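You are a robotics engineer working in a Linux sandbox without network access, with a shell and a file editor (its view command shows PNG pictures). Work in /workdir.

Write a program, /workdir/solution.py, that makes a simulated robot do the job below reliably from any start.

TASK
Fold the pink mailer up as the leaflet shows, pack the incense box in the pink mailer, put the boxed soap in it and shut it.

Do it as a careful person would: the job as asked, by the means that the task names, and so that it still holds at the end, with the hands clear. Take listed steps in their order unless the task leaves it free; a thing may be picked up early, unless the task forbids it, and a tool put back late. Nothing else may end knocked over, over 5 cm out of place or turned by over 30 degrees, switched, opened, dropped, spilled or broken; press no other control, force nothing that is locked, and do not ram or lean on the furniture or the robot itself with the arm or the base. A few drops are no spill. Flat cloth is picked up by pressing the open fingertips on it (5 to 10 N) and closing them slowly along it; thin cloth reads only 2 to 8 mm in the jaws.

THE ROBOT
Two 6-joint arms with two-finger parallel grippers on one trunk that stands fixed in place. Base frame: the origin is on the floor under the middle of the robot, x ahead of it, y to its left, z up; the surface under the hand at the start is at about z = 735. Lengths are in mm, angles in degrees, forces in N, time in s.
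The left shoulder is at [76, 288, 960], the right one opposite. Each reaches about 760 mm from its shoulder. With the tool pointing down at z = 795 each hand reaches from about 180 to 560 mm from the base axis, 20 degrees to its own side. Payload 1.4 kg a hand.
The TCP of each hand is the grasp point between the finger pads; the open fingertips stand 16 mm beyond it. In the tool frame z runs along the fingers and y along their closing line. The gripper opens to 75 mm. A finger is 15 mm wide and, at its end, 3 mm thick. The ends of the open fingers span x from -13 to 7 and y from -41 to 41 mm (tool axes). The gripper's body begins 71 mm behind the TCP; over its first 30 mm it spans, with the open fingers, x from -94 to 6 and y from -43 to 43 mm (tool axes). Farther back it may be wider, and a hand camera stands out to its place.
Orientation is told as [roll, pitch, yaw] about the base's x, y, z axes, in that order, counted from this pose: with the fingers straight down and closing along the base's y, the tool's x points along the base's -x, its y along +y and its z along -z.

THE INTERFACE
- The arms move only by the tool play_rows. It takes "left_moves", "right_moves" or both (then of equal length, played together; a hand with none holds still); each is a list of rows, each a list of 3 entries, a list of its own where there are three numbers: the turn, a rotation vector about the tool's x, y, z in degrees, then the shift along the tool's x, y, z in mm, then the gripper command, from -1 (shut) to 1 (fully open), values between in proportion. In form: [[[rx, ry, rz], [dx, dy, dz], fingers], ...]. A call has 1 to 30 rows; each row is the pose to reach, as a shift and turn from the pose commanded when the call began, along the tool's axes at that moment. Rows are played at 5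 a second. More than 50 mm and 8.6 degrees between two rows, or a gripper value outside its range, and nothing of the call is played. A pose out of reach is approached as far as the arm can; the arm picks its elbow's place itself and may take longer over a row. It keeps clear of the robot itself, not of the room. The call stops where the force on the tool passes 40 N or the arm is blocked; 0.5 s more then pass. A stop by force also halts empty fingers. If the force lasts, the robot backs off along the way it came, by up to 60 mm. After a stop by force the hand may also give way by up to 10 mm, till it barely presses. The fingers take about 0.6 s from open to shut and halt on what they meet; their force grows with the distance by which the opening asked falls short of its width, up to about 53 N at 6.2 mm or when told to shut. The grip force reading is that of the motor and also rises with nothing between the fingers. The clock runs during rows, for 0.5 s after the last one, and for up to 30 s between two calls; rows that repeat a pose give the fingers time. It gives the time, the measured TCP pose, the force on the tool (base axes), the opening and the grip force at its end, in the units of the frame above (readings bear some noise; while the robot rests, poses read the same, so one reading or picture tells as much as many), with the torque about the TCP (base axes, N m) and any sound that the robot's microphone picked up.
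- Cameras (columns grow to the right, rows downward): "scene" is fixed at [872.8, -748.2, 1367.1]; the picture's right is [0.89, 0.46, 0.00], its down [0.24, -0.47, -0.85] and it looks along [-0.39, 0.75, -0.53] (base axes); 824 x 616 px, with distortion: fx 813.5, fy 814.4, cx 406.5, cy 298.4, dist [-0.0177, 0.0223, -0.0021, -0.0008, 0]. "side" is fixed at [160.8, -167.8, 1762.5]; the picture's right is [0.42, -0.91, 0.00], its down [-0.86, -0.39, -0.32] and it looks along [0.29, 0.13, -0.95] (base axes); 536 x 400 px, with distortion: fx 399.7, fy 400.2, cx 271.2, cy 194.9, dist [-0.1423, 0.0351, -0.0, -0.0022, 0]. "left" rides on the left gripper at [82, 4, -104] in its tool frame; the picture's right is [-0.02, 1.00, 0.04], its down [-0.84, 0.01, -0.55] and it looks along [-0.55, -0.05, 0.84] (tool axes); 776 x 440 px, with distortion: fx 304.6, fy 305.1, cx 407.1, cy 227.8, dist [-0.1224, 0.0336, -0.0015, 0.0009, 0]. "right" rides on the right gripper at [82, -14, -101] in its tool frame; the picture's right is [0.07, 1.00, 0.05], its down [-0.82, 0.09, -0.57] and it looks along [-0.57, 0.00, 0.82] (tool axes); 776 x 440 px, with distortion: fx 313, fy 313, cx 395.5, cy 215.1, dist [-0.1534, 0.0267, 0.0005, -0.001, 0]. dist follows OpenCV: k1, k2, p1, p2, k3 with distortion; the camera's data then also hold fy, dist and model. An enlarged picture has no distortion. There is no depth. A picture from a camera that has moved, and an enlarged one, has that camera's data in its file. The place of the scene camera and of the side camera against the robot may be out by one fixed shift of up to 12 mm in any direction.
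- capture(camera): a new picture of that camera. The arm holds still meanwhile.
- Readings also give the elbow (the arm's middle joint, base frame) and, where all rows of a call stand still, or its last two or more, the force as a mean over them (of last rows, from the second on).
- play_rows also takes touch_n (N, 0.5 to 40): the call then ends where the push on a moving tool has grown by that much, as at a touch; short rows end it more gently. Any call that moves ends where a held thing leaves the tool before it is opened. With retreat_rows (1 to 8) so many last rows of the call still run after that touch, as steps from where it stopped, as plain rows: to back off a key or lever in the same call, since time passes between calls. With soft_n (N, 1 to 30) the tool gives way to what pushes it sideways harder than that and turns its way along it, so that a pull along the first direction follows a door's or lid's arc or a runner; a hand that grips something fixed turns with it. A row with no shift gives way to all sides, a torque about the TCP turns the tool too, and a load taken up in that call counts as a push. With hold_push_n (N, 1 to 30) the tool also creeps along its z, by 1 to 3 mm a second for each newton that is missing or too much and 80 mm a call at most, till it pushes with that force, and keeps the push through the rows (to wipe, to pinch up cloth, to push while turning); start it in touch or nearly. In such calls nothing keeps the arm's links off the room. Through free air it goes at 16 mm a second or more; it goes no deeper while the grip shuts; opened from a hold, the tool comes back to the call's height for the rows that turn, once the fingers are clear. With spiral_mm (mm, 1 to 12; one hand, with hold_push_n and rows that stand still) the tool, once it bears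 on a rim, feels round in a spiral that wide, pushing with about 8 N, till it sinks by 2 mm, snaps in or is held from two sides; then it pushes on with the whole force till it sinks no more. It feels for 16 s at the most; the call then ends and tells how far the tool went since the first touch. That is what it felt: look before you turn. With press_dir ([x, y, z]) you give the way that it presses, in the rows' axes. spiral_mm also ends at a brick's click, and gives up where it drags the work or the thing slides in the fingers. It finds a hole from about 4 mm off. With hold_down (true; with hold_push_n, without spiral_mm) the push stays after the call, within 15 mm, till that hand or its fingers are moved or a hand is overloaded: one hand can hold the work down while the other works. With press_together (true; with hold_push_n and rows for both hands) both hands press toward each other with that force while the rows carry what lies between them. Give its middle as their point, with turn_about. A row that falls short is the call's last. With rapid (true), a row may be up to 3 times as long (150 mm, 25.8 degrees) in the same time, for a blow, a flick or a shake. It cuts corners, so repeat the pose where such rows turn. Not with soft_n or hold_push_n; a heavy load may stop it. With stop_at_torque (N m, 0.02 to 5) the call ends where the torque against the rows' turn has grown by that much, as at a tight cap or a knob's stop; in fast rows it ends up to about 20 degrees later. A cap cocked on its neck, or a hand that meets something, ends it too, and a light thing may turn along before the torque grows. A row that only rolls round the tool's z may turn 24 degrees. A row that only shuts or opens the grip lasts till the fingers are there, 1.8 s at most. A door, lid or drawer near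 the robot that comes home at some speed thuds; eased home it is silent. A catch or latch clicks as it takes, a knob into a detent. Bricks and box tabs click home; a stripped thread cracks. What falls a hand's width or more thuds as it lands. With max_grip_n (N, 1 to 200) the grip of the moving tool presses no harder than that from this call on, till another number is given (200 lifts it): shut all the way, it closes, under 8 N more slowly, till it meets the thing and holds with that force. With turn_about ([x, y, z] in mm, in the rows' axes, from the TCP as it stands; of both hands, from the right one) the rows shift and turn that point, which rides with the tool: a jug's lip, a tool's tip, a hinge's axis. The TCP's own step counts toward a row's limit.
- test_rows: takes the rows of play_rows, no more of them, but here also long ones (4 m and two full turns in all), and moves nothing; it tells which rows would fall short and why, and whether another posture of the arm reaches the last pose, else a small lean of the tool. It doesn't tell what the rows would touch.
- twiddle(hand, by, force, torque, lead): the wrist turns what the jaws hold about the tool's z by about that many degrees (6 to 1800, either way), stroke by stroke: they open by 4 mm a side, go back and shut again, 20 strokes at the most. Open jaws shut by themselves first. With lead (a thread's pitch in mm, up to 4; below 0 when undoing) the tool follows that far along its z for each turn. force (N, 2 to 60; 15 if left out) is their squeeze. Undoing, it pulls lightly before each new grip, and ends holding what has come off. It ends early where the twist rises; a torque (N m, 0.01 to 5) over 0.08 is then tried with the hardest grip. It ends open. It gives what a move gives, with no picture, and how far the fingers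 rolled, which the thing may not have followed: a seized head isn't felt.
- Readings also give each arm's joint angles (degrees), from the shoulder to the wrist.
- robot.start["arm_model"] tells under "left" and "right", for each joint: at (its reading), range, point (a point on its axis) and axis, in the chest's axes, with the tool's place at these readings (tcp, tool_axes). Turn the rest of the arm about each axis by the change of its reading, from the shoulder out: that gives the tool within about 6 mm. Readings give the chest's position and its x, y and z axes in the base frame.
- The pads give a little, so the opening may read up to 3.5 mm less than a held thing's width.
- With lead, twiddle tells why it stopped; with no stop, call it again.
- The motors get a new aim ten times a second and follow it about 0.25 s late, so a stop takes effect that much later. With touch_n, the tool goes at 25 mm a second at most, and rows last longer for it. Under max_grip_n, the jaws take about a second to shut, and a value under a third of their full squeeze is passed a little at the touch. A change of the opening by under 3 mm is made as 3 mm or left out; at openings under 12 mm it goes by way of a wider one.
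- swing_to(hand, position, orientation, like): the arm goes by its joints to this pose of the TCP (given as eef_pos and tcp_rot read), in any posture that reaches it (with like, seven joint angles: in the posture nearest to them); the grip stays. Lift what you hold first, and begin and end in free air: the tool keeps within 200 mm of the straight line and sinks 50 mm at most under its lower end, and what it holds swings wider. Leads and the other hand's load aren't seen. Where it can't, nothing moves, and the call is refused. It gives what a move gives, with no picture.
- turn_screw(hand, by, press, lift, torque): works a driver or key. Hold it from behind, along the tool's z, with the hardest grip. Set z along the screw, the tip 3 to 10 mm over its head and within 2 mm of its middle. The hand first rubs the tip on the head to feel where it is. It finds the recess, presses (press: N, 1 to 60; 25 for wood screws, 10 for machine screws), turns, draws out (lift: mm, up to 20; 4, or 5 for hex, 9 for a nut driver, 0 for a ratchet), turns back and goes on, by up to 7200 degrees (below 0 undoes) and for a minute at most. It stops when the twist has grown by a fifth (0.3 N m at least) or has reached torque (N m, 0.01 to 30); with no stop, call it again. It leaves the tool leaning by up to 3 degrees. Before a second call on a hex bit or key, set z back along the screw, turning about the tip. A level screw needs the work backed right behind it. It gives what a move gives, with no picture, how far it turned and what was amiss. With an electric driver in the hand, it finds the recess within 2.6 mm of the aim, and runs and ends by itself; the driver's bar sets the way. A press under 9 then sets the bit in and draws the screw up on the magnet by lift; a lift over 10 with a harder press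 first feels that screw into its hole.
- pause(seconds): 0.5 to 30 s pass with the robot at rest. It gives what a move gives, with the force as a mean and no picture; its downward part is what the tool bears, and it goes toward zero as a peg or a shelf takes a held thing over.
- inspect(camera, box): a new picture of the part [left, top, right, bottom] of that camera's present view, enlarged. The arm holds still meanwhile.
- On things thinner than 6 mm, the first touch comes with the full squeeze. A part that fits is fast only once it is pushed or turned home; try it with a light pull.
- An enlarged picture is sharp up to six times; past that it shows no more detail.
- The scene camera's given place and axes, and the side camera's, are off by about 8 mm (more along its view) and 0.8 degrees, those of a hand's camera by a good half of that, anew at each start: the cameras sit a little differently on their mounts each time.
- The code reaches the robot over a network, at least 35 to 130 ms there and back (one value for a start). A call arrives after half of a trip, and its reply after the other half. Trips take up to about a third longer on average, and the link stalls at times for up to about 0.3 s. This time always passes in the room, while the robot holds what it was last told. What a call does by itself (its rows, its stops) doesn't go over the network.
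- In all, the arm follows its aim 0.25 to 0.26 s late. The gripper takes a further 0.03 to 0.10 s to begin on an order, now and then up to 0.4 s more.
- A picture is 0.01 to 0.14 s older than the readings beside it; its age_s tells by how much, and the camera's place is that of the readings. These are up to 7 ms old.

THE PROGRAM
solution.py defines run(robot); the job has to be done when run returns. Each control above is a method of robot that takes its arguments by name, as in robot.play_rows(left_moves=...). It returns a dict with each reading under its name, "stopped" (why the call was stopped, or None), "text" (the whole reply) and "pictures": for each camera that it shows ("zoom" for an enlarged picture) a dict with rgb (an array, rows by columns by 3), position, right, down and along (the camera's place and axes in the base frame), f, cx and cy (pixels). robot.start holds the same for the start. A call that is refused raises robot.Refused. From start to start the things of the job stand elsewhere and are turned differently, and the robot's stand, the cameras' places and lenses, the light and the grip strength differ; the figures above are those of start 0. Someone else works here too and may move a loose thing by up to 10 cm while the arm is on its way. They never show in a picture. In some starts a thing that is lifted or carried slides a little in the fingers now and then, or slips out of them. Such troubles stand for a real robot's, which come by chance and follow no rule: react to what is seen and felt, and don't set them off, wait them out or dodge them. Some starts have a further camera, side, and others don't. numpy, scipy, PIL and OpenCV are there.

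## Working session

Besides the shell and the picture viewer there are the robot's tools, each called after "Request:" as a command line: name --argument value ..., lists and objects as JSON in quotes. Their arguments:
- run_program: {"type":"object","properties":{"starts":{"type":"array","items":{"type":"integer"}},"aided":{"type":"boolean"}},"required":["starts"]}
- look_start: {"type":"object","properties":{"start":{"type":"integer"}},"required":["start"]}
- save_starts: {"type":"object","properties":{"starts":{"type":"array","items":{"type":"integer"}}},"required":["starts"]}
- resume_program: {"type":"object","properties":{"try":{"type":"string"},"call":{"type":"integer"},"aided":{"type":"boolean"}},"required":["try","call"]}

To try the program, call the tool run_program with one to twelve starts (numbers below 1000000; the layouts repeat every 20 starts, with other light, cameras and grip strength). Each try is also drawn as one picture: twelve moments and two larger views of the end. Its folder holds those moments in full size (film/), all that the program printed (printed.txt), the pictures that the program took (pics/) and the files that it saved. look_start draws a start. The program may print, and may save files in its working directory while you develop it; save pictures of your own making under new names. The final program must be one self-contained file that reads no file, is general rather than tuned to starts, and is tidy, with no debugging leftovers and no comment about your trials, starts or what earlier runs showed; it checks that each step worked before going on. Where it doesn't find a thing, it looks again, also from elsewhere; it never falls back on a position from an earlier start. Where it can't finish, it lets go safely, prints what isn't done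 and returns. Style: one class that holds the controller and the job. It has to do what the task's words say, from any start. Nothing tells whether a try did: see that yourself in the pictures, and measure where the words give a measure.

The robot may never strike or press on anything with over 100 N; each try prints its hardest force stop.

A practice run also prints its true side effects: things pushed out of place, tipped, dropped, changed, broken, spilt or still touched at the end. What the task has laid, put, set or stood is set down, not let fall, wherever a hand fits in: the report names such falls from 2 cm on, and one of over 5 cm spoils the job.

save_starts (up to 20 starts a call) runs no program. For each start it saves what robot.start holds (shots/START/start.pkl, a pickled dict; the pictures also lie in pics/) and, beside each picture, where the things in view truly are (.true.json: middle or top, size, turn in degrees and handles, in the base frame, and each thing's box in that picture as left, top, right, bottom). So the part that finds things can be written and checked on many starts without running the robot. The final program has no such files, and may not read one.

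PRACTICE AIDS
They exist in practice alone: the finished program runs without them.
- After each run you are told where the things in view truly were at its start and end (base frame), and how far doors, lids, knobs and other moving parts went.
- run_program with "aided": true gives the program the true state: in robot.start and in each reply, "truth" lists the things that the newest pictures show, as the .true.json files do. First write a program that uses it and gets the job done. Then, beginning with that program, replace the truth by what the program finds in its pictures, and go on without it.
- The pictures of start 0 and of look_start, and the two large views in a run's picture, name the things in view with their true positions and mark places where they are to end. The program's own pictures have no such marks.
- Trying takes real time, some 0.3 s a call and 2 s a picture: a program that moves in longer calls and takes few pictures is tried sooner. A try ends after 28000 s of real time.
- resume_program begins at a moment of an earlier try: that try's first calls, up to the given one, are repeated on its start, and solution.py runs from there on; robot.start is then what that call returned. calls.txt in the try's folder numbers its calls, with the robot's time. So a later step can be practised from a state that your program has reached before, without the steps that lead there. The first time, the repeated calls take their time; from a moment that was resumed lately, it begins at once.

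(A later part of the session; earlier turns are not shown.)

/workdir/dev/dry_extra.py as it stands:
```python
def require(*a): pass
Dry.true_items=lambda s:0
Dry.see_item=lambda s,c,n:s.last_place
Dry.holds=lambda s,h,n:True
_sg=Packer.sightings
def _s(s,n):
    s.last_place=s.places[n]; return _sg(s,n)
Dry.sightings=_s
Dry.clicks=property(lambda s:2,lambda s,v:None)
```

```bash
cd /workdir; sed -n 290,450p dev/p4_job.py
```

```text
        self.leave_front("left", 76)
        self.survey({"front": (30, 100)}, 21)
        require(self.folds["front"] > 70, "the front wall does not stay up")

    def under_lid(self, angle, push=0.0, out=0.0):
        """A stop of the right hand under the root of the tuck flap, with the back wall at an angle."""
        depth, gap, yaw, *lean = (np.interp(angle, (9, 30, 60, 90, 140), span) for span in (
            (19, 20, 23, 28, 35), (13, 17, 12, 7, 5), (10, 20, 20, 42, 80), (68, 60, 55, 48, 36), (-5, -8, 1, 11, 14)))
        return self.on_panel("right", "tuck", {"back": angle, "lid": 9 * push}, (77.6 - depth + out, 256, -gap),
                             yaw, lean, 0, (-0.5 * push * (angle < 80), 0, push))

    def raise_back(self, begin, end):
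        for a in np.linspace(begin, end, 6)[1:]:
            self.go("right", self.under_lid(a, min(1.1, (a - begin) / 20)), 10)
            self.tell("a%d" % a)
        self.robot.pause(seconds=4)
        self.go("right", [self.under_lid(a) for a in np.linspace(end, 0.42 * end, 6)[1:]], 15)
        self.folds["back"] = SET * end

    def lift_back(self):
        """The left hand tips the blank up by its front wall, so that the right one gets under the lid."""
        def tipped(share):
            return self.at_front("left", -59, 8 + 63 * share, 0, 0, (14 * share, -6 - 16 * share))

        self.place_mailer(on_table(355, 0, -90), 20)
        self.stand_by("right")
        self.take_front("left", (20, 0))
        self.approach("right", self.under_lid(9, out=90), within=1)
        self.go("left", tipped(1), 5)
        self.snap("tipped")
        require(self.width("left") > 1, "the mailer slipped out of the hand")
        self.go("right", self.under_lid(9), 8)
        self.settle("right", within=1.5)
        self.snap("under", ["right"])
        self.go("left", tipped(0), 5)
        self.leave_front("left", 72)
        self.tell("resting")
        self.hold("left", 40, 0, 70, (18, -16), 18)
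        self.tell("held")
        self.raise_back(9, 80)

    def fold_back(self):
        """Raises the back wall, then bends it far inwards with the blank held by a side."""
        if self.folds["back"] < 30:
            self.lift_back()
        else:
            self.approach("right", self.under_lid(self.folds["back"] - 14, out=110), 200)
            self.go("right", self.under_lid(self.folds["back"] - 14), 15)
        self.hold("left", 150, -15, 0, (35, 0))
        self.raise_back(self.folds["back"] - 12, 137)
        self.go("right", self.under_lid(57, out=110))
        self.survey({"back": (0, 100), "front": (50, 90), "lid": (-5, 20)}, 21)
        require(self.folds["back"] > 66, "the back wall does not stay up")

    def beside(self, hand, point, out, up):
        return stop(frame(self.mailer[:3, :3] @ (SIDE[hand] * out, 0, up)) @ point.pose, 0)

    def sweep(self, hand, tip, name, far, push):
        """Pushes a flap far inwards with a fingertip, so that it springs back to about square."""
        begin = max(0, self.folds[name] - 20)
        self.go(hand, [self.beside(hand, tip(begin, gap=22), *way) for way in [(70, 40), (30, 5), (0, 0)]])
        self.settle(hand, within=2)
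        self.go(hand, [tip(angle, push) for angle in np.linspace(begin, far, 7)], 7)
        self.robot.pause(seconds=4)
        self.snap("over")
        self.go(hand, [tip(share * far) for share in (0.8, 0.62, 0.45)], 12)
        self.go(hand, self.beside(hand, tip(0.42 * far), 75, 40))
        self.folds[name] = SET * far

    def fold_ear(self, hand, wall, least):
        """Folds an ear in; a wall that isn't held leans along with it."""
        def tip(angle, push=0.0, gap=3.0):
            upright = self.folds[wall]
            leaning = (upright, 90, 88, 76) if upright < 84 else [upright] * 4
            folds = {wall: np.interp(angle, (0, 30, 90, 140), leaning), wall + " ear": angle}
            v, yaw, lean = (86, -90, np.interp(angle, (30, 100), (0, -17))) if wall == "back" else (-86, -80, 0)
            return self.on_panel(hand, wall + " ear", folds, (132, v, -gap), yaw, (38, lean), 0, (0, 0, push))

        name = f"{hand} {wall} ear"
        for far in (148, 154, 160):
            if self.folds[name] < least:
                self.sweep(hand, tip, name, far, 1.4)
                self.survey({wall: (56, 96), name: (0, 110)}, hands=[hand])
        require(self.folds[name] >= least - 3, f"the {name} does not stay folded")

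    def fold_left_ears(self):
        self.stand_by("left")
        self.take_front("right", (36, 0))
        self.slide_mailer("right", on_table(415, 0, -90))
        self.survey({"back": (60, 96)}, 15, ["left"])
        for wall in ("back", "front"):
            self.fold_ear("left", wall, 77)
        self.leave_front("right", 78)
        self.survey({"front": (56, 96), "back": (56, 96)})

    def at_side(self, hand, z, opening, force=0.0, tilt=0.0, v=9.0):
        """A stop astride the ears or the side wall, with the mailer tilted about that side's foot."""
        point = self.at(hand, (90 + opening / 15, v, z), 0, (0, -36), opening, (0, 0, -force))
        point.pose = about(carry(self.mailer, (SIDE[hand] * 93, 0, 0)), SIDE[hand] * tilt * self.mailer[:3, 1]) @ point.pose
        return point

    def square_walls(self, hand):
        """Sets the back and the front upright; the other hand keeps them so by pinching both its ears."""
        def tip(angle, u=116.0, push=0.0):
            folds = {"back": angle, "lid": self.folds["lid"] + 2}
            return self.on_panel(hand, "wing", folds, (u, 180, -6), -90, (50, 0), 0, (0, 0, push))

        other = OTHER[hand]
        self.approach(other, self.at_side(other, 16, 44))
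        self.go(other, self.at_side(other, 6, 22, 6), 4)
        behind = self.folds["back"] - 10
        self.go(hand, [tip(behind, 175), tip(behind)], 20)
        self.go(hand, [tip(80, push=0.3), tip(86, push=0.3)], 6)
        self.settle(hand, within=1.0)
        self.tell("pushed")
        self.go(other, [self.at_side(other, 9, 0)] * 5, 4, 25)
        self.go(other, [self.at_side(other, 6, 0, 10)] * 2, 4, 6)
        self.snap("clamped")
        self.go(hand, [tip(75), tip(75, 175)])
        self.folds["back"] = 88
        self.stand_by(hand)
        self.take_front(hand, (36, -2))
        self.go(other, [self.at_side(other, 6, 0, 10)] * 3, 4, 30)
        self.leave_front(hand, 88)
        self.survey({"front": (60, 96), "back": (60, 96), "lid": (-5, 20)}, hands=[hand])
        require(min(self.folds["front"], self.folds["back"]) > 81, "the front and back walls do not stand upright")

    def straighten_lid(self, hand):
        """Pushes the lid back, so that the side walls pass in front of its wings."""
        def tip(lid, u=55.0, push=0.0):
            return self.on_panel(hand, "lid", dict(back=self.folds["back"], lid=lid), (u, 220, CARD + 3), 80, (45, -35), 0, (0, 0, -push))

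        ahead = self.folds["lid"] + 12
        self.go(hand, [tip(ahead + 15, 120), tip(ahead)])
        self.go(hand, tip(-6, push=0.6), 5)
        self.robot.pause(seconds=3)
        self.tell("straight")
        self.go(hand, [tip(ahead), tip(ahead + 15, 120)], 12)
        self.survey({"back": (70, 96), "lid": (-5, 20)}, hands=[hand])

    def astride(self, hand, down, lean, outside):
        """A stop with one finger behind the outer wall and one on the inner wall, which slopes down by an angle."""
        u, z = 87 - 45 * cos(down) - 1.5 * sin(down), 70 - 45 * sin(down) + 1.5 * cos(down)
        return self.at(hand, (u, 25, z), 0, (lean, -47), (outside - u) / cos(lean), (0, 0, -2.5 * cos(down) - 1), 1)

    def under_side(self, hand, outer, top, inner, push=0.0, lean=50.0, opening=0.0, out=0.0):
        """A stop with the back of the inner finger under the end of the side's three panels."""
        slant = max(0, 99 - lean - outer - top - inner)
        return self.on_panel(hand, "inner", dict(outer=outer, top=top, inner=inner),
                             (224.5 - 16 * cos(slant) + out, np.interp(outer, (30, 85), (-20, 25)), -16 * sin(slant)), 0,
                             (lean, np.interp(outer, (0, 85), (-10, -47))), opening,
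                             (-1.2 * push * sin(slant), 0, push), 1)

    def lift_side(self, hand):
        other = OTHER[hand]
        self.approach(hand, self.under_side(hand, 3, 3, 3, out=32))
        self.go(other, self.at_side(other, 9, 0, 0, 7), 3)
        self.tell("tilted")
        self.go(hand, self.under_side(hand, 3, 3, 3, out=-2), 5)
        self.go(other, self.at_side(other, 7, 0, 8, -1), 3)
        self.tell("down")
```

```bash
cd /workdir; cat dev/harness.py; cat dev/build.py; cat dev/d.sh; cat dev/lg.sh; cat dev/ed.py; cat dev/e.py
```

```text
import sys, pickle, base64, zlib, time, traceback
np.set_printoptions(precision=1, suppress=True, linewidth=220)
SHORT = {'front wall':'F','back wall':'B','lid':'lid','tuck flap':'tuck'}
for _s in ('left','right'):
    for _a,_b in (('front ear','fe'),('back ear','be'),('outer wall','o'),('wall top','t'),('inner wall','i'),('lid wing','w')): SHORT[_s+' '+_a]=_s[0].upper()+_b
TN={'front wall':'front','back wall':'back','lid':'lid','tuck flap':'tuck'}
for _s in HANDS:
    for _a,_b in (('front ear','front ear'),('back ear','back ear'),('outer wall','outer'),('wall top','top'),('inner wall','inner'),('lid wing','wing')): TN[_s+' '+_a]=_s+' '+_b
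MAXFAIL=6;LAST=99
class Proxy:
    def __init__(s, robot, n=0):
        s._r=robot; s.n=n; s.last={}; s.start=robot.start; s.Refused=robot.Refused; s.truth={}; s.fresh=set(); s.log=open('log.txt','w'); s.eat(robot.start)
    def eat(s,r):
        s.fresh=set()
        for t in r.get('truth',[]) or []: s.truth[t['name']]=t; s.fresh.add(t['name'])
    def __getattr__(s,name):
        f=getattr(s._r,name)
        def call(**kw):
            r=f(**kw); s.n+=1; s.eat(r)
            extra={k:v for k,v in r.items() if k not in('text','t','truth','pictures','taken','stops so far') and not k.startswith('stopped in') and not k.startswith(('left_','right_','chest','left joints allow','right joints allow')) and v is not None}
            if extra and name!='inspect': print('  !',s.n,name,str(extra)[:130],file=s.log,flush=True)
            return r
        return call
class Dev(Packer):
    snaps=True; nsnap=0
    def note(s,*a):
        print(*[round(float(v),2) if isinstance(v,(float,np.floating)) else v for v in a],file=s.robot.log,flush=True)
    def mark(s,name):
        d={k:v for k,v in s.__dict__.items() if k!='robot'}
        d['lenses']={k:dict(v,rgb=np.zeros_like(v['rgb'])) for k,v in s.lenses.items()}
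        d['reading']={k:v for k,v in s.reading.items() if k!='pictures'}
        pickle.dump((s.robot.n,d,s.robot.truth),open(f'ck_{name}.pkl','wb')); s.note('== mark',name,'call',s.robot.n,'t',s.reading['t'])
    def true_state(s):
        T=s.robot.truth;m=T['pink mailer'];o=getattr(s,'off',(0,0))
        return dict({b:T['pink mailer '+a]['now'] for a,b in TN.items() if 'pink mailer '+a in T},x=m['centre'][0]+o[0],y=m['centre'][1]+o[1],yaw=m['yaw'],floor=m['tilt'])
    def keep(s,kind,pics,**d):
        s.nsnap+=1
        d['pics']=[(dict(p,rgb=cv2.imencode('.jpg',p['rgb'],[1,95])[1]),c) for p,c in pics]
        d['hands']={h:(s.where(h),s.width(h)) for h in HANDS}
        pickle.dump(d,open('%s%03d.pkl'%(kind,s.nsnap),'wb'))
    def fit(s,views,state,spans,reach):
        r=fit_mailer(views,state,spans,reach);t=s.true_state() if s.robot.truth else r
        if 'floor' in spans and s.robot.truth: t['back']=t.get('back',0)-t['floor']
        s.keep('look',[(v.picture,v.camera) for v in views],state=state,spans=spans,reach=reach,true=t,fit=dict(r))
        s.note('look%d'%s.nsnap,*['%s %.0f(%+.0f)'%(k,r[k],wrapped(r[k]-t.get(k,np.nan))) for k in ('x','y','yaw',*spans)])
        return r
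    def see_item(s,camera,name):
        p,c=s.capture(camera),s.camera_pose(camera);r=find_item(p,c,ITEMS[name]);t=s.robot.truth.get(name)
        t=t and np.r_[np.add(t['centre'][:2],s.off),t['yaw']]
        s.keep('item',[(p,c)],name=name,true=t)
        s.note('item%d'%s.nsnap,camera,name,None if r is None else np.r_[r[:2,3],heading(r)] if t is None else np.r_[r[:2,3]-t[:2],wrapped(heading(r)-t[2],180)])
        return r
    def calibrate(s):
        Packer.calibrate(s);s.off=(s.mailer-s.true_mailer())[:2,3] if s.robot.truth else np.zeros(2);s.note('off',s.off)
    def need(s,name,low):
        if not hasattr(s,'dry'):
            s.capture('scene')
            if s.robot.truth['pink mailer '+name]['now']<low: s.snap('fail!'); raise RuntimeError(name)
    def true_items(s):
        T=s.robot.truth
        return [np.r_[carry(inverse(s.true_mailer()),T[n]['centre'])[:2],T[n]['centre'][2]-T['pink mailer']['centre'][2],wrapped(T[n]['yaw']-T['pink mailer']['yaw'],180)] for n in ITEMS if n in T]
    def failed(s,title,trouble):
        s.note('FAILED',title,'::',trouble,[(f.name,f.lineno) for f in traceback.extract_tb(sys.exc_info()[2])][1:5]); s.nfail=getattr(s,'nfail',0)+1
        s.snap('fail!',('scene','side')); s.mark('fail%d'%s.nfail)
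        if s.nfail>=MAXFAIL: raise KeyboardInterrupt
    def attempt(s,title,step,loose):
        s.k+=1
        if s.k<=getattr(s,'step',0): return True
        if s.k>LAST: raise KeyboardInterrupt
        if s.k==s.first and CK.startswith('fail'): s.back_off(); s.survey(dict.fromkeys(loose,(-4,110)),30)
        ok=Packer.attempt(s,title,step,loose)
        if ok:
            s.step=s.k; n='cal aside1 aside2 front crease back ears right left incense soap lwing rwing shut'.split()[s.k-1]
            s.snap(n+'!'); s.mark(n)
        return ok
    def true_mailer(s):
        m=s.robot.truth['pink mailer']; return on_table(m['centre'][0],m['centre'][1],m['yaw'])
    def tell(s,label=''):
        T=s.robot.truth; o=[]
        if 'pink mailer' in T:
            m=T['pink mailer']; x='%s y%d t%d'%([int(v) for v in m['centre']],m['yaw'],m['tilt'])+('' if 'pink mailer' in s.robot.fresh else '?')
            if x!=s.robot.last.get('m'): o.append(x); s.robot.last['m']=x
            for a,b in SHORT.items():
                n='pink mailer '+a
                if n in T and abs(T[n]['now']-(0 if label.endswith('!') else s.robot.last.get(b,0)))>=1:
                    o.append('%s:%.0f%s'%(b,T[n]['now'],'' if n in s.robot.fresh else '?')); s.robot.last[b]=T[n]['now']
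        for h in HANDS:
            w=s.where(h)
            if (w[2,3]<185 or abs(w[1,3])<300) and np.abs(np.r_[w[:3,3],s.width(h)]-s.robot.last.get(h,0)).max()>1:
                s.robot.last[h]=np.r_[w[:3,3],s.width(h)]
                B=inverse(s.mailer); f=lambda v,p=0:','.join('%.*f'%(p,x) for x in v)
                o.append('| %s %s e %s F %s w%.1f g%.0f'%(h[0].upper(),f(carry(B,w[:3,3]),1),f(B[:3,:3]@(w-s.arms[h].goal)[:3,3],1),f(B[:3,:3]@s.reading[h+'_force']),s.reading[h+'_grip_width'],s.reading[h+'_gripper_force']))
        s.note(label,*o)
    def snap(s,label,cams=('scene',),at=None,r=None):
        if s.snaps:
            pts=np.array([[u,v,z] for u in(-190,190) for v in(-110,170) for z in(0,150)]) if at is None else np.array(at)+r*np.r_[np.eye(3),-np.eye(3)]
            for c in cams:
                if c in HANDS: p=s.capture(c); pose=s.camera_pose(c)
                elif c in s.fixed: p,pose=s.zoom(c,carry(s.mailer,pts))
                else: continue
                s.nsnap+=1; n='s%03d_%s_%s'%(s.nsnap,label.replace(' ','_'),c)
                cv2.imwrite(n+'.png',p['rgb'][:,:,::-1])
                pickle.dump(dict(pic={k:v for k,v in p.items() if k!='rgb'},pose=pose,mailer=s.mailer,hands={h:(s.where(h),s.reading[h+'_grip_width']) for h in HANDS},truth={k:s.robot.truth[k] for k in s.robot.fresh}),open(n+'.pkl','wb'))
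        s.tell(label)
def run(robot):
    t0=time.time()
    if STATE:
        n,d,tr=pickle.loads(zlib.decompress(base64.b64decode(STATE)))
        s=Dev.__new__(Dev); s.__dict__.update(d); s.robot=Proxy(robot,n); s.robot.truth={**tr,**s.robot.truth}; s.nsnap=0
    else: s=Dev(Proxy(robot))
    for a in s.arms.values(): a.__dict__.setdefault('effort',np.zeros(6)); a.__dict__.setdefault('mount',np.zeros(3))
    s.k=0; s.first=getattr(s,'step',0)+1; s.nfail=0
    try: experiment(s)
    except KeyboardInterrupt: s.note('ABORT')
    except RuntimeError as e: s.note('FAILED',e)
    except Exception: s.note([(f.name,f.lineno) for f in traceback.extract_tb(sys.exc_info()[2])],repr(sys.exc_info()[1])); print('EXC')
    s.note('real time',int(time.time()-t0),'calls',s.robot.n)
import sys,glob,pickle,base64,zlib
d='/workdir/dev/'
src=''.join(open(f).read() for f in sorted(glob.glob(d+'p[0-9]*.py')))+open(d+'harness.py').read()+open(d+sys.argv[1]).read()
st=''
if len(sys.argv)>2:
    f=glob.glob(f'/workdir/runs/{sys.argv[2]}*/ck_{sys.argv[3]}.pkl')[0];b=open(f,'rb').read();st=base64.b64encode(zlib.compress(b)).decode()
    print('resume',f.split('/')[3],'call',pickle.loads(b)[0])
src+=f'\nCK={(sys.argv+[""]*3)[3]!r}\nSTATE={st!r}\n'
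compile(src,'solution.py','exec');open('/workdir/solution.py','w').write(src)
python3 dev/dry.py $1 $2| sed -E 's/[LR]~(front|(left|right) (front|back) ear) [0-9]+ f. @[0-9/]+( \| )?//g' | grep -v ':: $' | cut -c1-230
# lg.sh run from to [exclude-regex] [width]
for d in /workdir/runs/$1*; do echo "#### ${d##*/}"; sed -n "/$2/,/${3:-^real time}/p" $d/log.txt | grep -Ev "${4:-^xxx}" | sed -E "s/ w0.0 g[0-9]+//g; s/\{'stopped': 'stopped in //; s/; the commanded pose.*//; s/^([a-z]+! [^|]*).*/\1/" | cut -c1-${5:-150}; done
def experiment(s):
    s.anchor=lambda:0
    s.park(*HANDS)
    s.move(45, 200, **{hand: stop(hand_pose((330, -k * 170, 200), k * 20, (0, -k * 20)), OPENING) for hand, k in SIDE.items()})
    for x in (330,400,480):
      for yaw in (-179,-130,-90,-50,17):
        s.mailer=on_table(x,0,yaw);s.survey();s.back_off();s.survey();s.park(*HANDS)
def experiment(s):
    s.run()
```

```bash
cd /workdir; cat dev/dry.py; sh dev/lg.sh 066_start32 "mark crease" "mark back" "^xxx" 200; grep -h -E "inside|item" runs/066_start2[034]/log.txt runs/066_start35/log.txt | cut -c1-160
```

```text
import sys,os,inspect as insp
os.chdir('/tmp');src=open('/workdir/solution.py').read();exec(compile(src,'/workdir/solution.py','exec'));exec(open('/workdir/dev/shapes.py').read())
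n,d,tr=pickle.loads(zlib.decompress(base64.b64decode(STATE)))
LIM=float(sys.argv[1]) if len(sys.argv)>1 else 22
CL=float(sys.argv[2]) if len(sys.argv)>2 else 10
def _pc(p):
    g=np.stack(np.meshgrid(np.arange(-228,228,4.),np.arange(-122,294,4.)),-1).reshape(-1,2);o=p.outline[:,:2].astype(np.float32)
    g=g[np.all((g>=o.min(0))&(g<=o.max(0)),1)];g=[q for q in g if cv2.pointPolygonTest(o,tuple(q),False)>=0]
    for a,b in zip(o,np.roll(o,1,0)): g+=list(np.linspace(a,b,int(np.linalg.norm(a-b)/3)+2))
    return np.c_[np.array(g),np.full(len(g),1.5)]
PC={k:_pc(p) for k,p in PANELS.items()};PN=np.concatenate([[k]*len(v) for k,v in PC.items()])
class Dry(Dev):
    dry=True;rows=0;calls=0
    def note(s,*a):pass
    def tell(s,*a):pass
    def mark(s,*a):pass
    def snap(s,*a,**k):pass
    def settle(s,*a,**k):pass
    def capture(s,*a,**k):pass
    def width(s,h):return max(2.6,s.arms[h].opening+(10 if 50<s.arms[h].opening<57 else 0)-(11 if insp.stack()[1].function=="take_front" else 0))
    def look(s,*a,**k): pass
    def fork_front(s,h):
        Packer.fork_front(s,h);s.folds['front']=7 if s.folds['front']<3 else 30
    def lag(s,h): return np.zeros(3)
    def on_panel(s,hand,name,folds,*a,**k):
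        r=Packer.on_panel(s,hand,name,folds,*a,**k);r.folds={(f if f in PANELS else hand+' '+f):v for f,v in folds.items()};r.touch=name;return r
    def command_for(s,h,pt):
        r=Packer.command_for(s,h,pt);a=s.arms[h]
        s.tr[h].append((a.aim,a.angles,a.opening,difference(pt.pose,s.true_chain(h,a.angles)[0])));return r
    def read_angles(s,h): return s.arms[h].angles
    def move(s,speed=30.,grip=None,**ways):
        ways={h:w if isinstance(w,list) else [w] for h,w in ways.items()};s.W={};s.calls+=1;K=max(map(len,ways.values()))
        s.f1=dict(s.folds,**s.held)
        for k in range(K):
            leg={h:w[min(k,len(w)-1)] for h,w in ways.items()};s.f0=s.f1;s.held={};s.k='%d/%d'%(k,K);s.touch=getattr(s,'lt','#');s.lt='#'
            for p in leg.values():
                if hasattr(p,'folds'): s.held=p.folds;s.touch=s.lt=p.touch
            s.f1=dict(s.folds,**s.held);Packer.move(s,speed,**leg)
        o=['%s %.0f %s'%(k,*v) for k,v in s.W.items()]
        if o:
            fr=[f for f in insp.stack()[1:] if f.function!='go' and 'solution' in f.filename]
            print('<'.join('%s:%d'%(f.function,f.lineno) for f in fr[:4 if any(k in s.W for k in ("shelf","arms")) else 2]),'::',' | '.join(o))
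        return True
    def worst(s,k,v,lim,t):
        if v<lim and v<s.W.get(k,(1e9,))[0]: s.W[k]=(v,t+' @'+s.k)
    def play(s,cmds,*a,**kw):
        N=max(map(len,s.tr.values()));s.rows+=N
        for i in range(N):
            T={h:s.tr[h][i] if s.tr[h] else (s.arms[h].aim,s.arms[h].angles,s.arms[h].opening,np.zeros(6)) for h in HANDS}
            for k in (0,1):
                c=clearance(s,{h:T[h][k] for h in HANDS},{h:T[h][2] for h in HANDS});s.worst('shelf',c[2],48,'row %d of %d %s'%(i,N,np.r_[s.mailer[:2,3],heading(s.mailer)]));s.worst('arms',c[0],LIM,c[1])
            t=(i+1)/N;f={k:s.f0.get(k,0)*(1-t)+t*v for k,v in s.f1.items()}
            C=np.concatenate([carry(s.mailer@panel_pose(k,f),v) for k,v in PC.items()]);up=C[:,2]>6
            for h in HANDS:
                s.worst('ik '+h,-np.linalg.norm(T[h][3]),-3,str(T[h][1].round()))
                A=arm_cloud(s,h,T[h][1],T[h][2],True);near=np.char.startswith(NAMES,'f')&(NAMES!='fore')&(np.concatenate(list(CLOUDS.values()))[:,2]>-32)
                s.worst('table '+h,A[~near,2].min(),CL,NAMES[~near][A[~near,2].argmin()])
                for m,c in ((~near,up),(near,up&~np.char.endswith(PN,s.touch))):
                    if c.any():
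                        dd,j=cKDTree(C[c],balanced_tree=False).query(A[m],distance_upper_bound=CL);k=dd.argmin()
                        if dd[k]<CL: s.worst(h[0].upper()+'~'+PN[c][j[k]],dd[k],CL,NAMES[m][k])
        s.tr={h:[] for h in HANDS}
        return True
if os.path.exists('/workdir/dev/dry_extra.py'): exec(open('/workdir/dev/dry_extra.py').read())
s=Dry.__new__(Dry);s.folds={};s.held={};s.__dict__.update(d);s.robot=SimpleNamespace(truth=tr,fresh=set(tr),n=0,pause=lambda **k:s.reading,Refused=OSError);s.tr={h:[] for h in HANDS}
for a in s.arms.values(): a.__dict__.setdefault('effort',np.zeros(6));a.__dict__.setdefault('mount',np.zeros(3))
s.folds={**dict.fromkeys(PANELS,0.),**s.folds};s.__dict__.setdefault('places',{})
experiment(s);print('dry: rows',s.rows,'calls',s.calls)
#### 066_start32
== mark crease call 238 t 290.2
pinched [367, 1, 735] y-89 t0 F:90 | L -31.3,-56.9,9.3 e -1.3,1.9,0.3 F -0,1,1 w2.5 g29 | R 232.7,-40.2,121.3 e -5.6,-1.9,-3.7 F 0,-1,-0
tipped [361, -4, 794] y-94 t15 F:60 | L -35.4,-61.1,68.6 e -5.4,-2.1,-2.4 F 2,2,-2 w2.2 g28 | R 149.3,259.6,24.2 e 0.7,3.7,6.3 F 0,2,1
under [362, -3, 797] y-94 t14 F:63 Lw:1 | R 58.7,256.7,17.7 e 0.1,0.9,-0.3 F 0,-0,0
resting [367, 1, 740] y-88 t5 F:80 lid:1 | L -35.5,-70.7,83.8 e -5.5,2.0,1.8 F -1,-0,-0 w45.7 g0 | R 58.6,257.7,19.6 e 0.0,1.8,1.6 F -0,1,-0
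held [368, 0, 735] y-88 t0 B:7 lid:5 | L -45.1,-3.2,1.6 e -5.1,-3.2,1.6 F -2,-0,24
a23 [368, 1, 735] y-88 t0 B:18 lid:11 | R 61.9,243.2,69.2 e 4.0,1.2,-8.3 F 1,0,-1
a37 [369, 1, 735] y-87 t0 B:33 | R 61.8,217.1,113.2 e 5.0,4.5,-13.3 F 1,1,-1
a51 [371, 3, 735] y-86 t0 B:49 | L -45.7,-0.7,2.7 e -5.7,-0.7,2.7 F -2,-1,21 | R 60.2,181.3,150.8 e 4.8,6.1,-10.7 F 2,1,-1
a65 [372, 3, 735] y-85 t0 B:60 | R 55.0,157.4,171.6 e 1.4,27.3,-14.1 F 3,1,0
  ! 275 play_rows row 6 (right hand): the arm was blocked (hand on something outside)
FAILED folding the back wall :: stopped in row 6 (right hand): the arm was blocked (hand on something outside)
fail! [360, 5, 737] y-87 t2 F:80 B:61 lid:8 tuck:3 Lfe:-1 Lw:1 Rfe:-1? 
== mark fail1 call 279 t 349.5
look23 x 343(-3) y 6(+2) yaw -97(-0) back 0(-22) front 94(+14) lid 0(+1)
pinched [378, 3, 735] y-106 t0 B:22 lid:-1? | L -30.8,-56.5,9.6 e -0.8,2.3,0.6 F 0,1,-0 | R 246.8,-2.3,123.5 e -2.1,1.6,-1.5 F -0,-0,0
FAILED folding the back wall :: the front wall could not be pinched [('fold_back', 1126), ('lift_back', 1108), ('take_front', 998), ('require', 483)]
fail! F:80 B:22 tuck:3? Lfe:-1 Lw:1? Rfe:-1
== mark fail2 call 302 t 380.7
look26 x 374(-0) y -0(-1) yaw -106(-0) back 22(-0) front 79(-1) lid 0(+1)
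pinched [382, 4, 736] y-107 t1 F:89 | R 28.2,-56.1,9.0 e -1.8,2.7,-0.0 F 1,-1,0 w2.5 g28
look27 x 359(-0) y 0(-0) yaw -91(+0) lid 2(+2)
pinched [366, 2, 737] y-90 t2 | L -28.3,-56.3,10.2 e 1.7,2.5,1.2 F -0,1,0 w2.5 g29 | R 239.6,-30.8,126.7 e -1.4,0.0,1.7 F 0,-1,0
tipped [358, -2, 788] y-96 t20 F:52 B:23 tuck:1 Lfe:-0 Lo:2 Lt:2 Li:2 | L -33.7,-59.7,69.4 e -3.7,-0.7,-1.6 F 1,1,-1 w2.2 g29 | R 148.0,256.2,15.3 e -0.6,0.3,-2.7 F -0,-1,-0
under | R 59.2,256.0,18.6 e 0.6,0.2,0.6 F 1,-1,-0
resting [368, 1, 747] y-91 t11 F:80 Lfe:-1 Lo:1 | L -30.3,-70.7,83.0 e -0.3,2.0,1.0 F 1,0,-1 w45.4 g0 | R 59.1,256.8,19.7 e 0.5,0.9,1.8 F -0,-1,1
held [367, 1, 735] y-91 t0 | L -40.6,-2.3,2.7 e -0.6,-2.3,2.7 F 0,-0,19 | R 59.0,258.1,22.2 e 0.4,2.2,4.2 F 0,-1,1
a23 B:29 | R 58.0,241.3,73.0 e 0.0,-0.6,-4.6 F 1,3,-1
a37 B:44 lid:3 | R 59.4,208.7,117.7 e 2.6,-3.9,-8.9 F 2,-4,-1
a51 B:57 lid:6 | R 57.5,172.8,155.0 e 2.1,-2.3,-6.5 F 1,6,-1
a65 B:69 lid:8 | R 55.2,128.5,179.2 e 1.5,-1.5,-6.5 F -1,3,1
a80 B:82 | R 52.5,79.6,191.9 e 1.2,-0.7,-5.7 F -0,3,0
a53 [367, 1, 739] y-91 t2 B:39? lid:3 Lo:2 | L -153.5,-14.7,-0.1 e -3.5,0.3,-0.1 F -2,-2,26 | R 53.8,166.3,160.2 e -1.4,-3.8,-4.8 F 2,-1,-0
a74 lid:6 Lbe:-1 | R 52.1,96.7,190.3 e -0.1,-3.3,-4.2 F 0,6,0
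a95 [367, 1, 735] y-91 t0 B:99 Lo:-0 | R 49.6,25.9,192.9 e 0.8,-0.1,-2.8 F -1,4,1
a116 | R 47.2,-43.1,170.3 e 1.3,-1.5,-0.5 F -1,1,0
a137 lid:11 | R 43.6,-91.8,122.5 e 0.6,3.9,-0.7 F -0,3,-0
look30 x 363(-0) y -2(-1) yaw -91(+0) back 76(+0) front 84(+4) lid 0(-1)
back! F:80? B:76? lid:1? tuck:1? Lfe:-1 Lbe:-1 Lt:1 Li:1 Rfe:-1 Rbe:-1 
== mark back call 393 t 523.3
item2 left incense box [ 1.5 -0.6 -1.1]
item3 left incense box [ 3.2  0.4 -0.5]
item5 left boxed soap None
item6 right boxed soap [0.5 1.5 0. ]
item7 right boxed soap [0.5 2.5 0. ]
item44 left incense box [ 3.2  0.4 -0.3]
item47 left incense box [ 4.5 -1.  -0.3]
inside True [array([-5.9, 27.2, 11. , -1. ]), array([ 310.9, -300. ,    9. ,  -70. ])]
item51 right boxed soap [-1.   1.6 -0.3]
item54 right boxed soap None
inside False [array([-5.2, 29.6, 11. , -1. ]), array([ 11.3, -16.6,  12. ,   0. ])]
item2 left incense box [ 0.8 -2.3 -0.6]
item3 left incense box [0.5 0.3 0.3]
item7 left incense box None
item8 right incense box None
item9 scene incense box [ 2.  -0.  -0.4]
item10 left incense box [ 2.1 -0.4  0.8]
item12 left boxed soap None
item13 right boxed soap [ 0.1 -0.8 -0.7]
item14 right boxed soap [ 0.8 -2.3 -0.7]
item50 left incense box [ 2.2  1.3 -0.3]
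item53 left incense box [ 4.8 -1.3  0.2]
inside True [array([-8.7, 26.9, 11. , -3. ]), array([ 310.4, -294.4,    9. ,   50. ])]
item57 right boxed soap [ 0.2 -0.2  0. ]
item60 right boxed soap [3.6 3.6 0.2]
inside True [array([-9.1, 28.7, 11. , -3. ]), array([  3.4, -15.3,  12. ,  -1. ])]
item2 left incense box [-4.9  1.2  0.2]
item3 left incense box [-2.1  0.7  0.6]
item5 left boxed soap None
item6 right boxed soap [ 3.3  2.3 -1. ]
item7 right boxed soap [ 2.3  2.3 -1. ]
item42 left incense box [-3.1 -0.9  0.3]
item45 left incense box [ 5.8 -2.  -0.1]
inside True [array([-8.6, 27.5, 10. , -1. ]), array([ 312.3, -292.8,    8. ,  -68. ])]
item49 right boxed soap [ 2.4  1.8 -0.1]
item52 right boxed soap [2.4 3.5 0.4]
inside True [array([-7.8, 32.6, 10. ,  1. ]), array([  7.1, -16.2,  11. ,   0. ])]
item2 left incense box [-0.6 -0.2  0.1]
item3 left incense box [ 1.7 -1.   1.1]
item5 left boxed soap None
item6 right boxed soap [-0.8  1.5 -0.4]
item7 right boxed soap [ 0.6  1.1 -0. ]
item44 left incense box [ 1.8 -0.5 -0.3]
item45 left incense box None
item46 left incense box [-2.1  0.6  0.5]
item47 left incense box [ 2.  -0.5  0. ]
item50 left incense box [ 9.3 -5.1  0.3]
inside True [array([-9.5, 27.6, 10. , -1. ]), array([ 307.8, -297.5,    8. ,  -70. ])]
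item54 right boxed soap [-0.1  2.  -0.3]
item57 right boxed soap [ 3.2  4.1 -0.3]
inside True [array([-9.4, 38.7, 10. ,  0. ]), array([  8.5, -13.7,  11. ,   0. ])]
```

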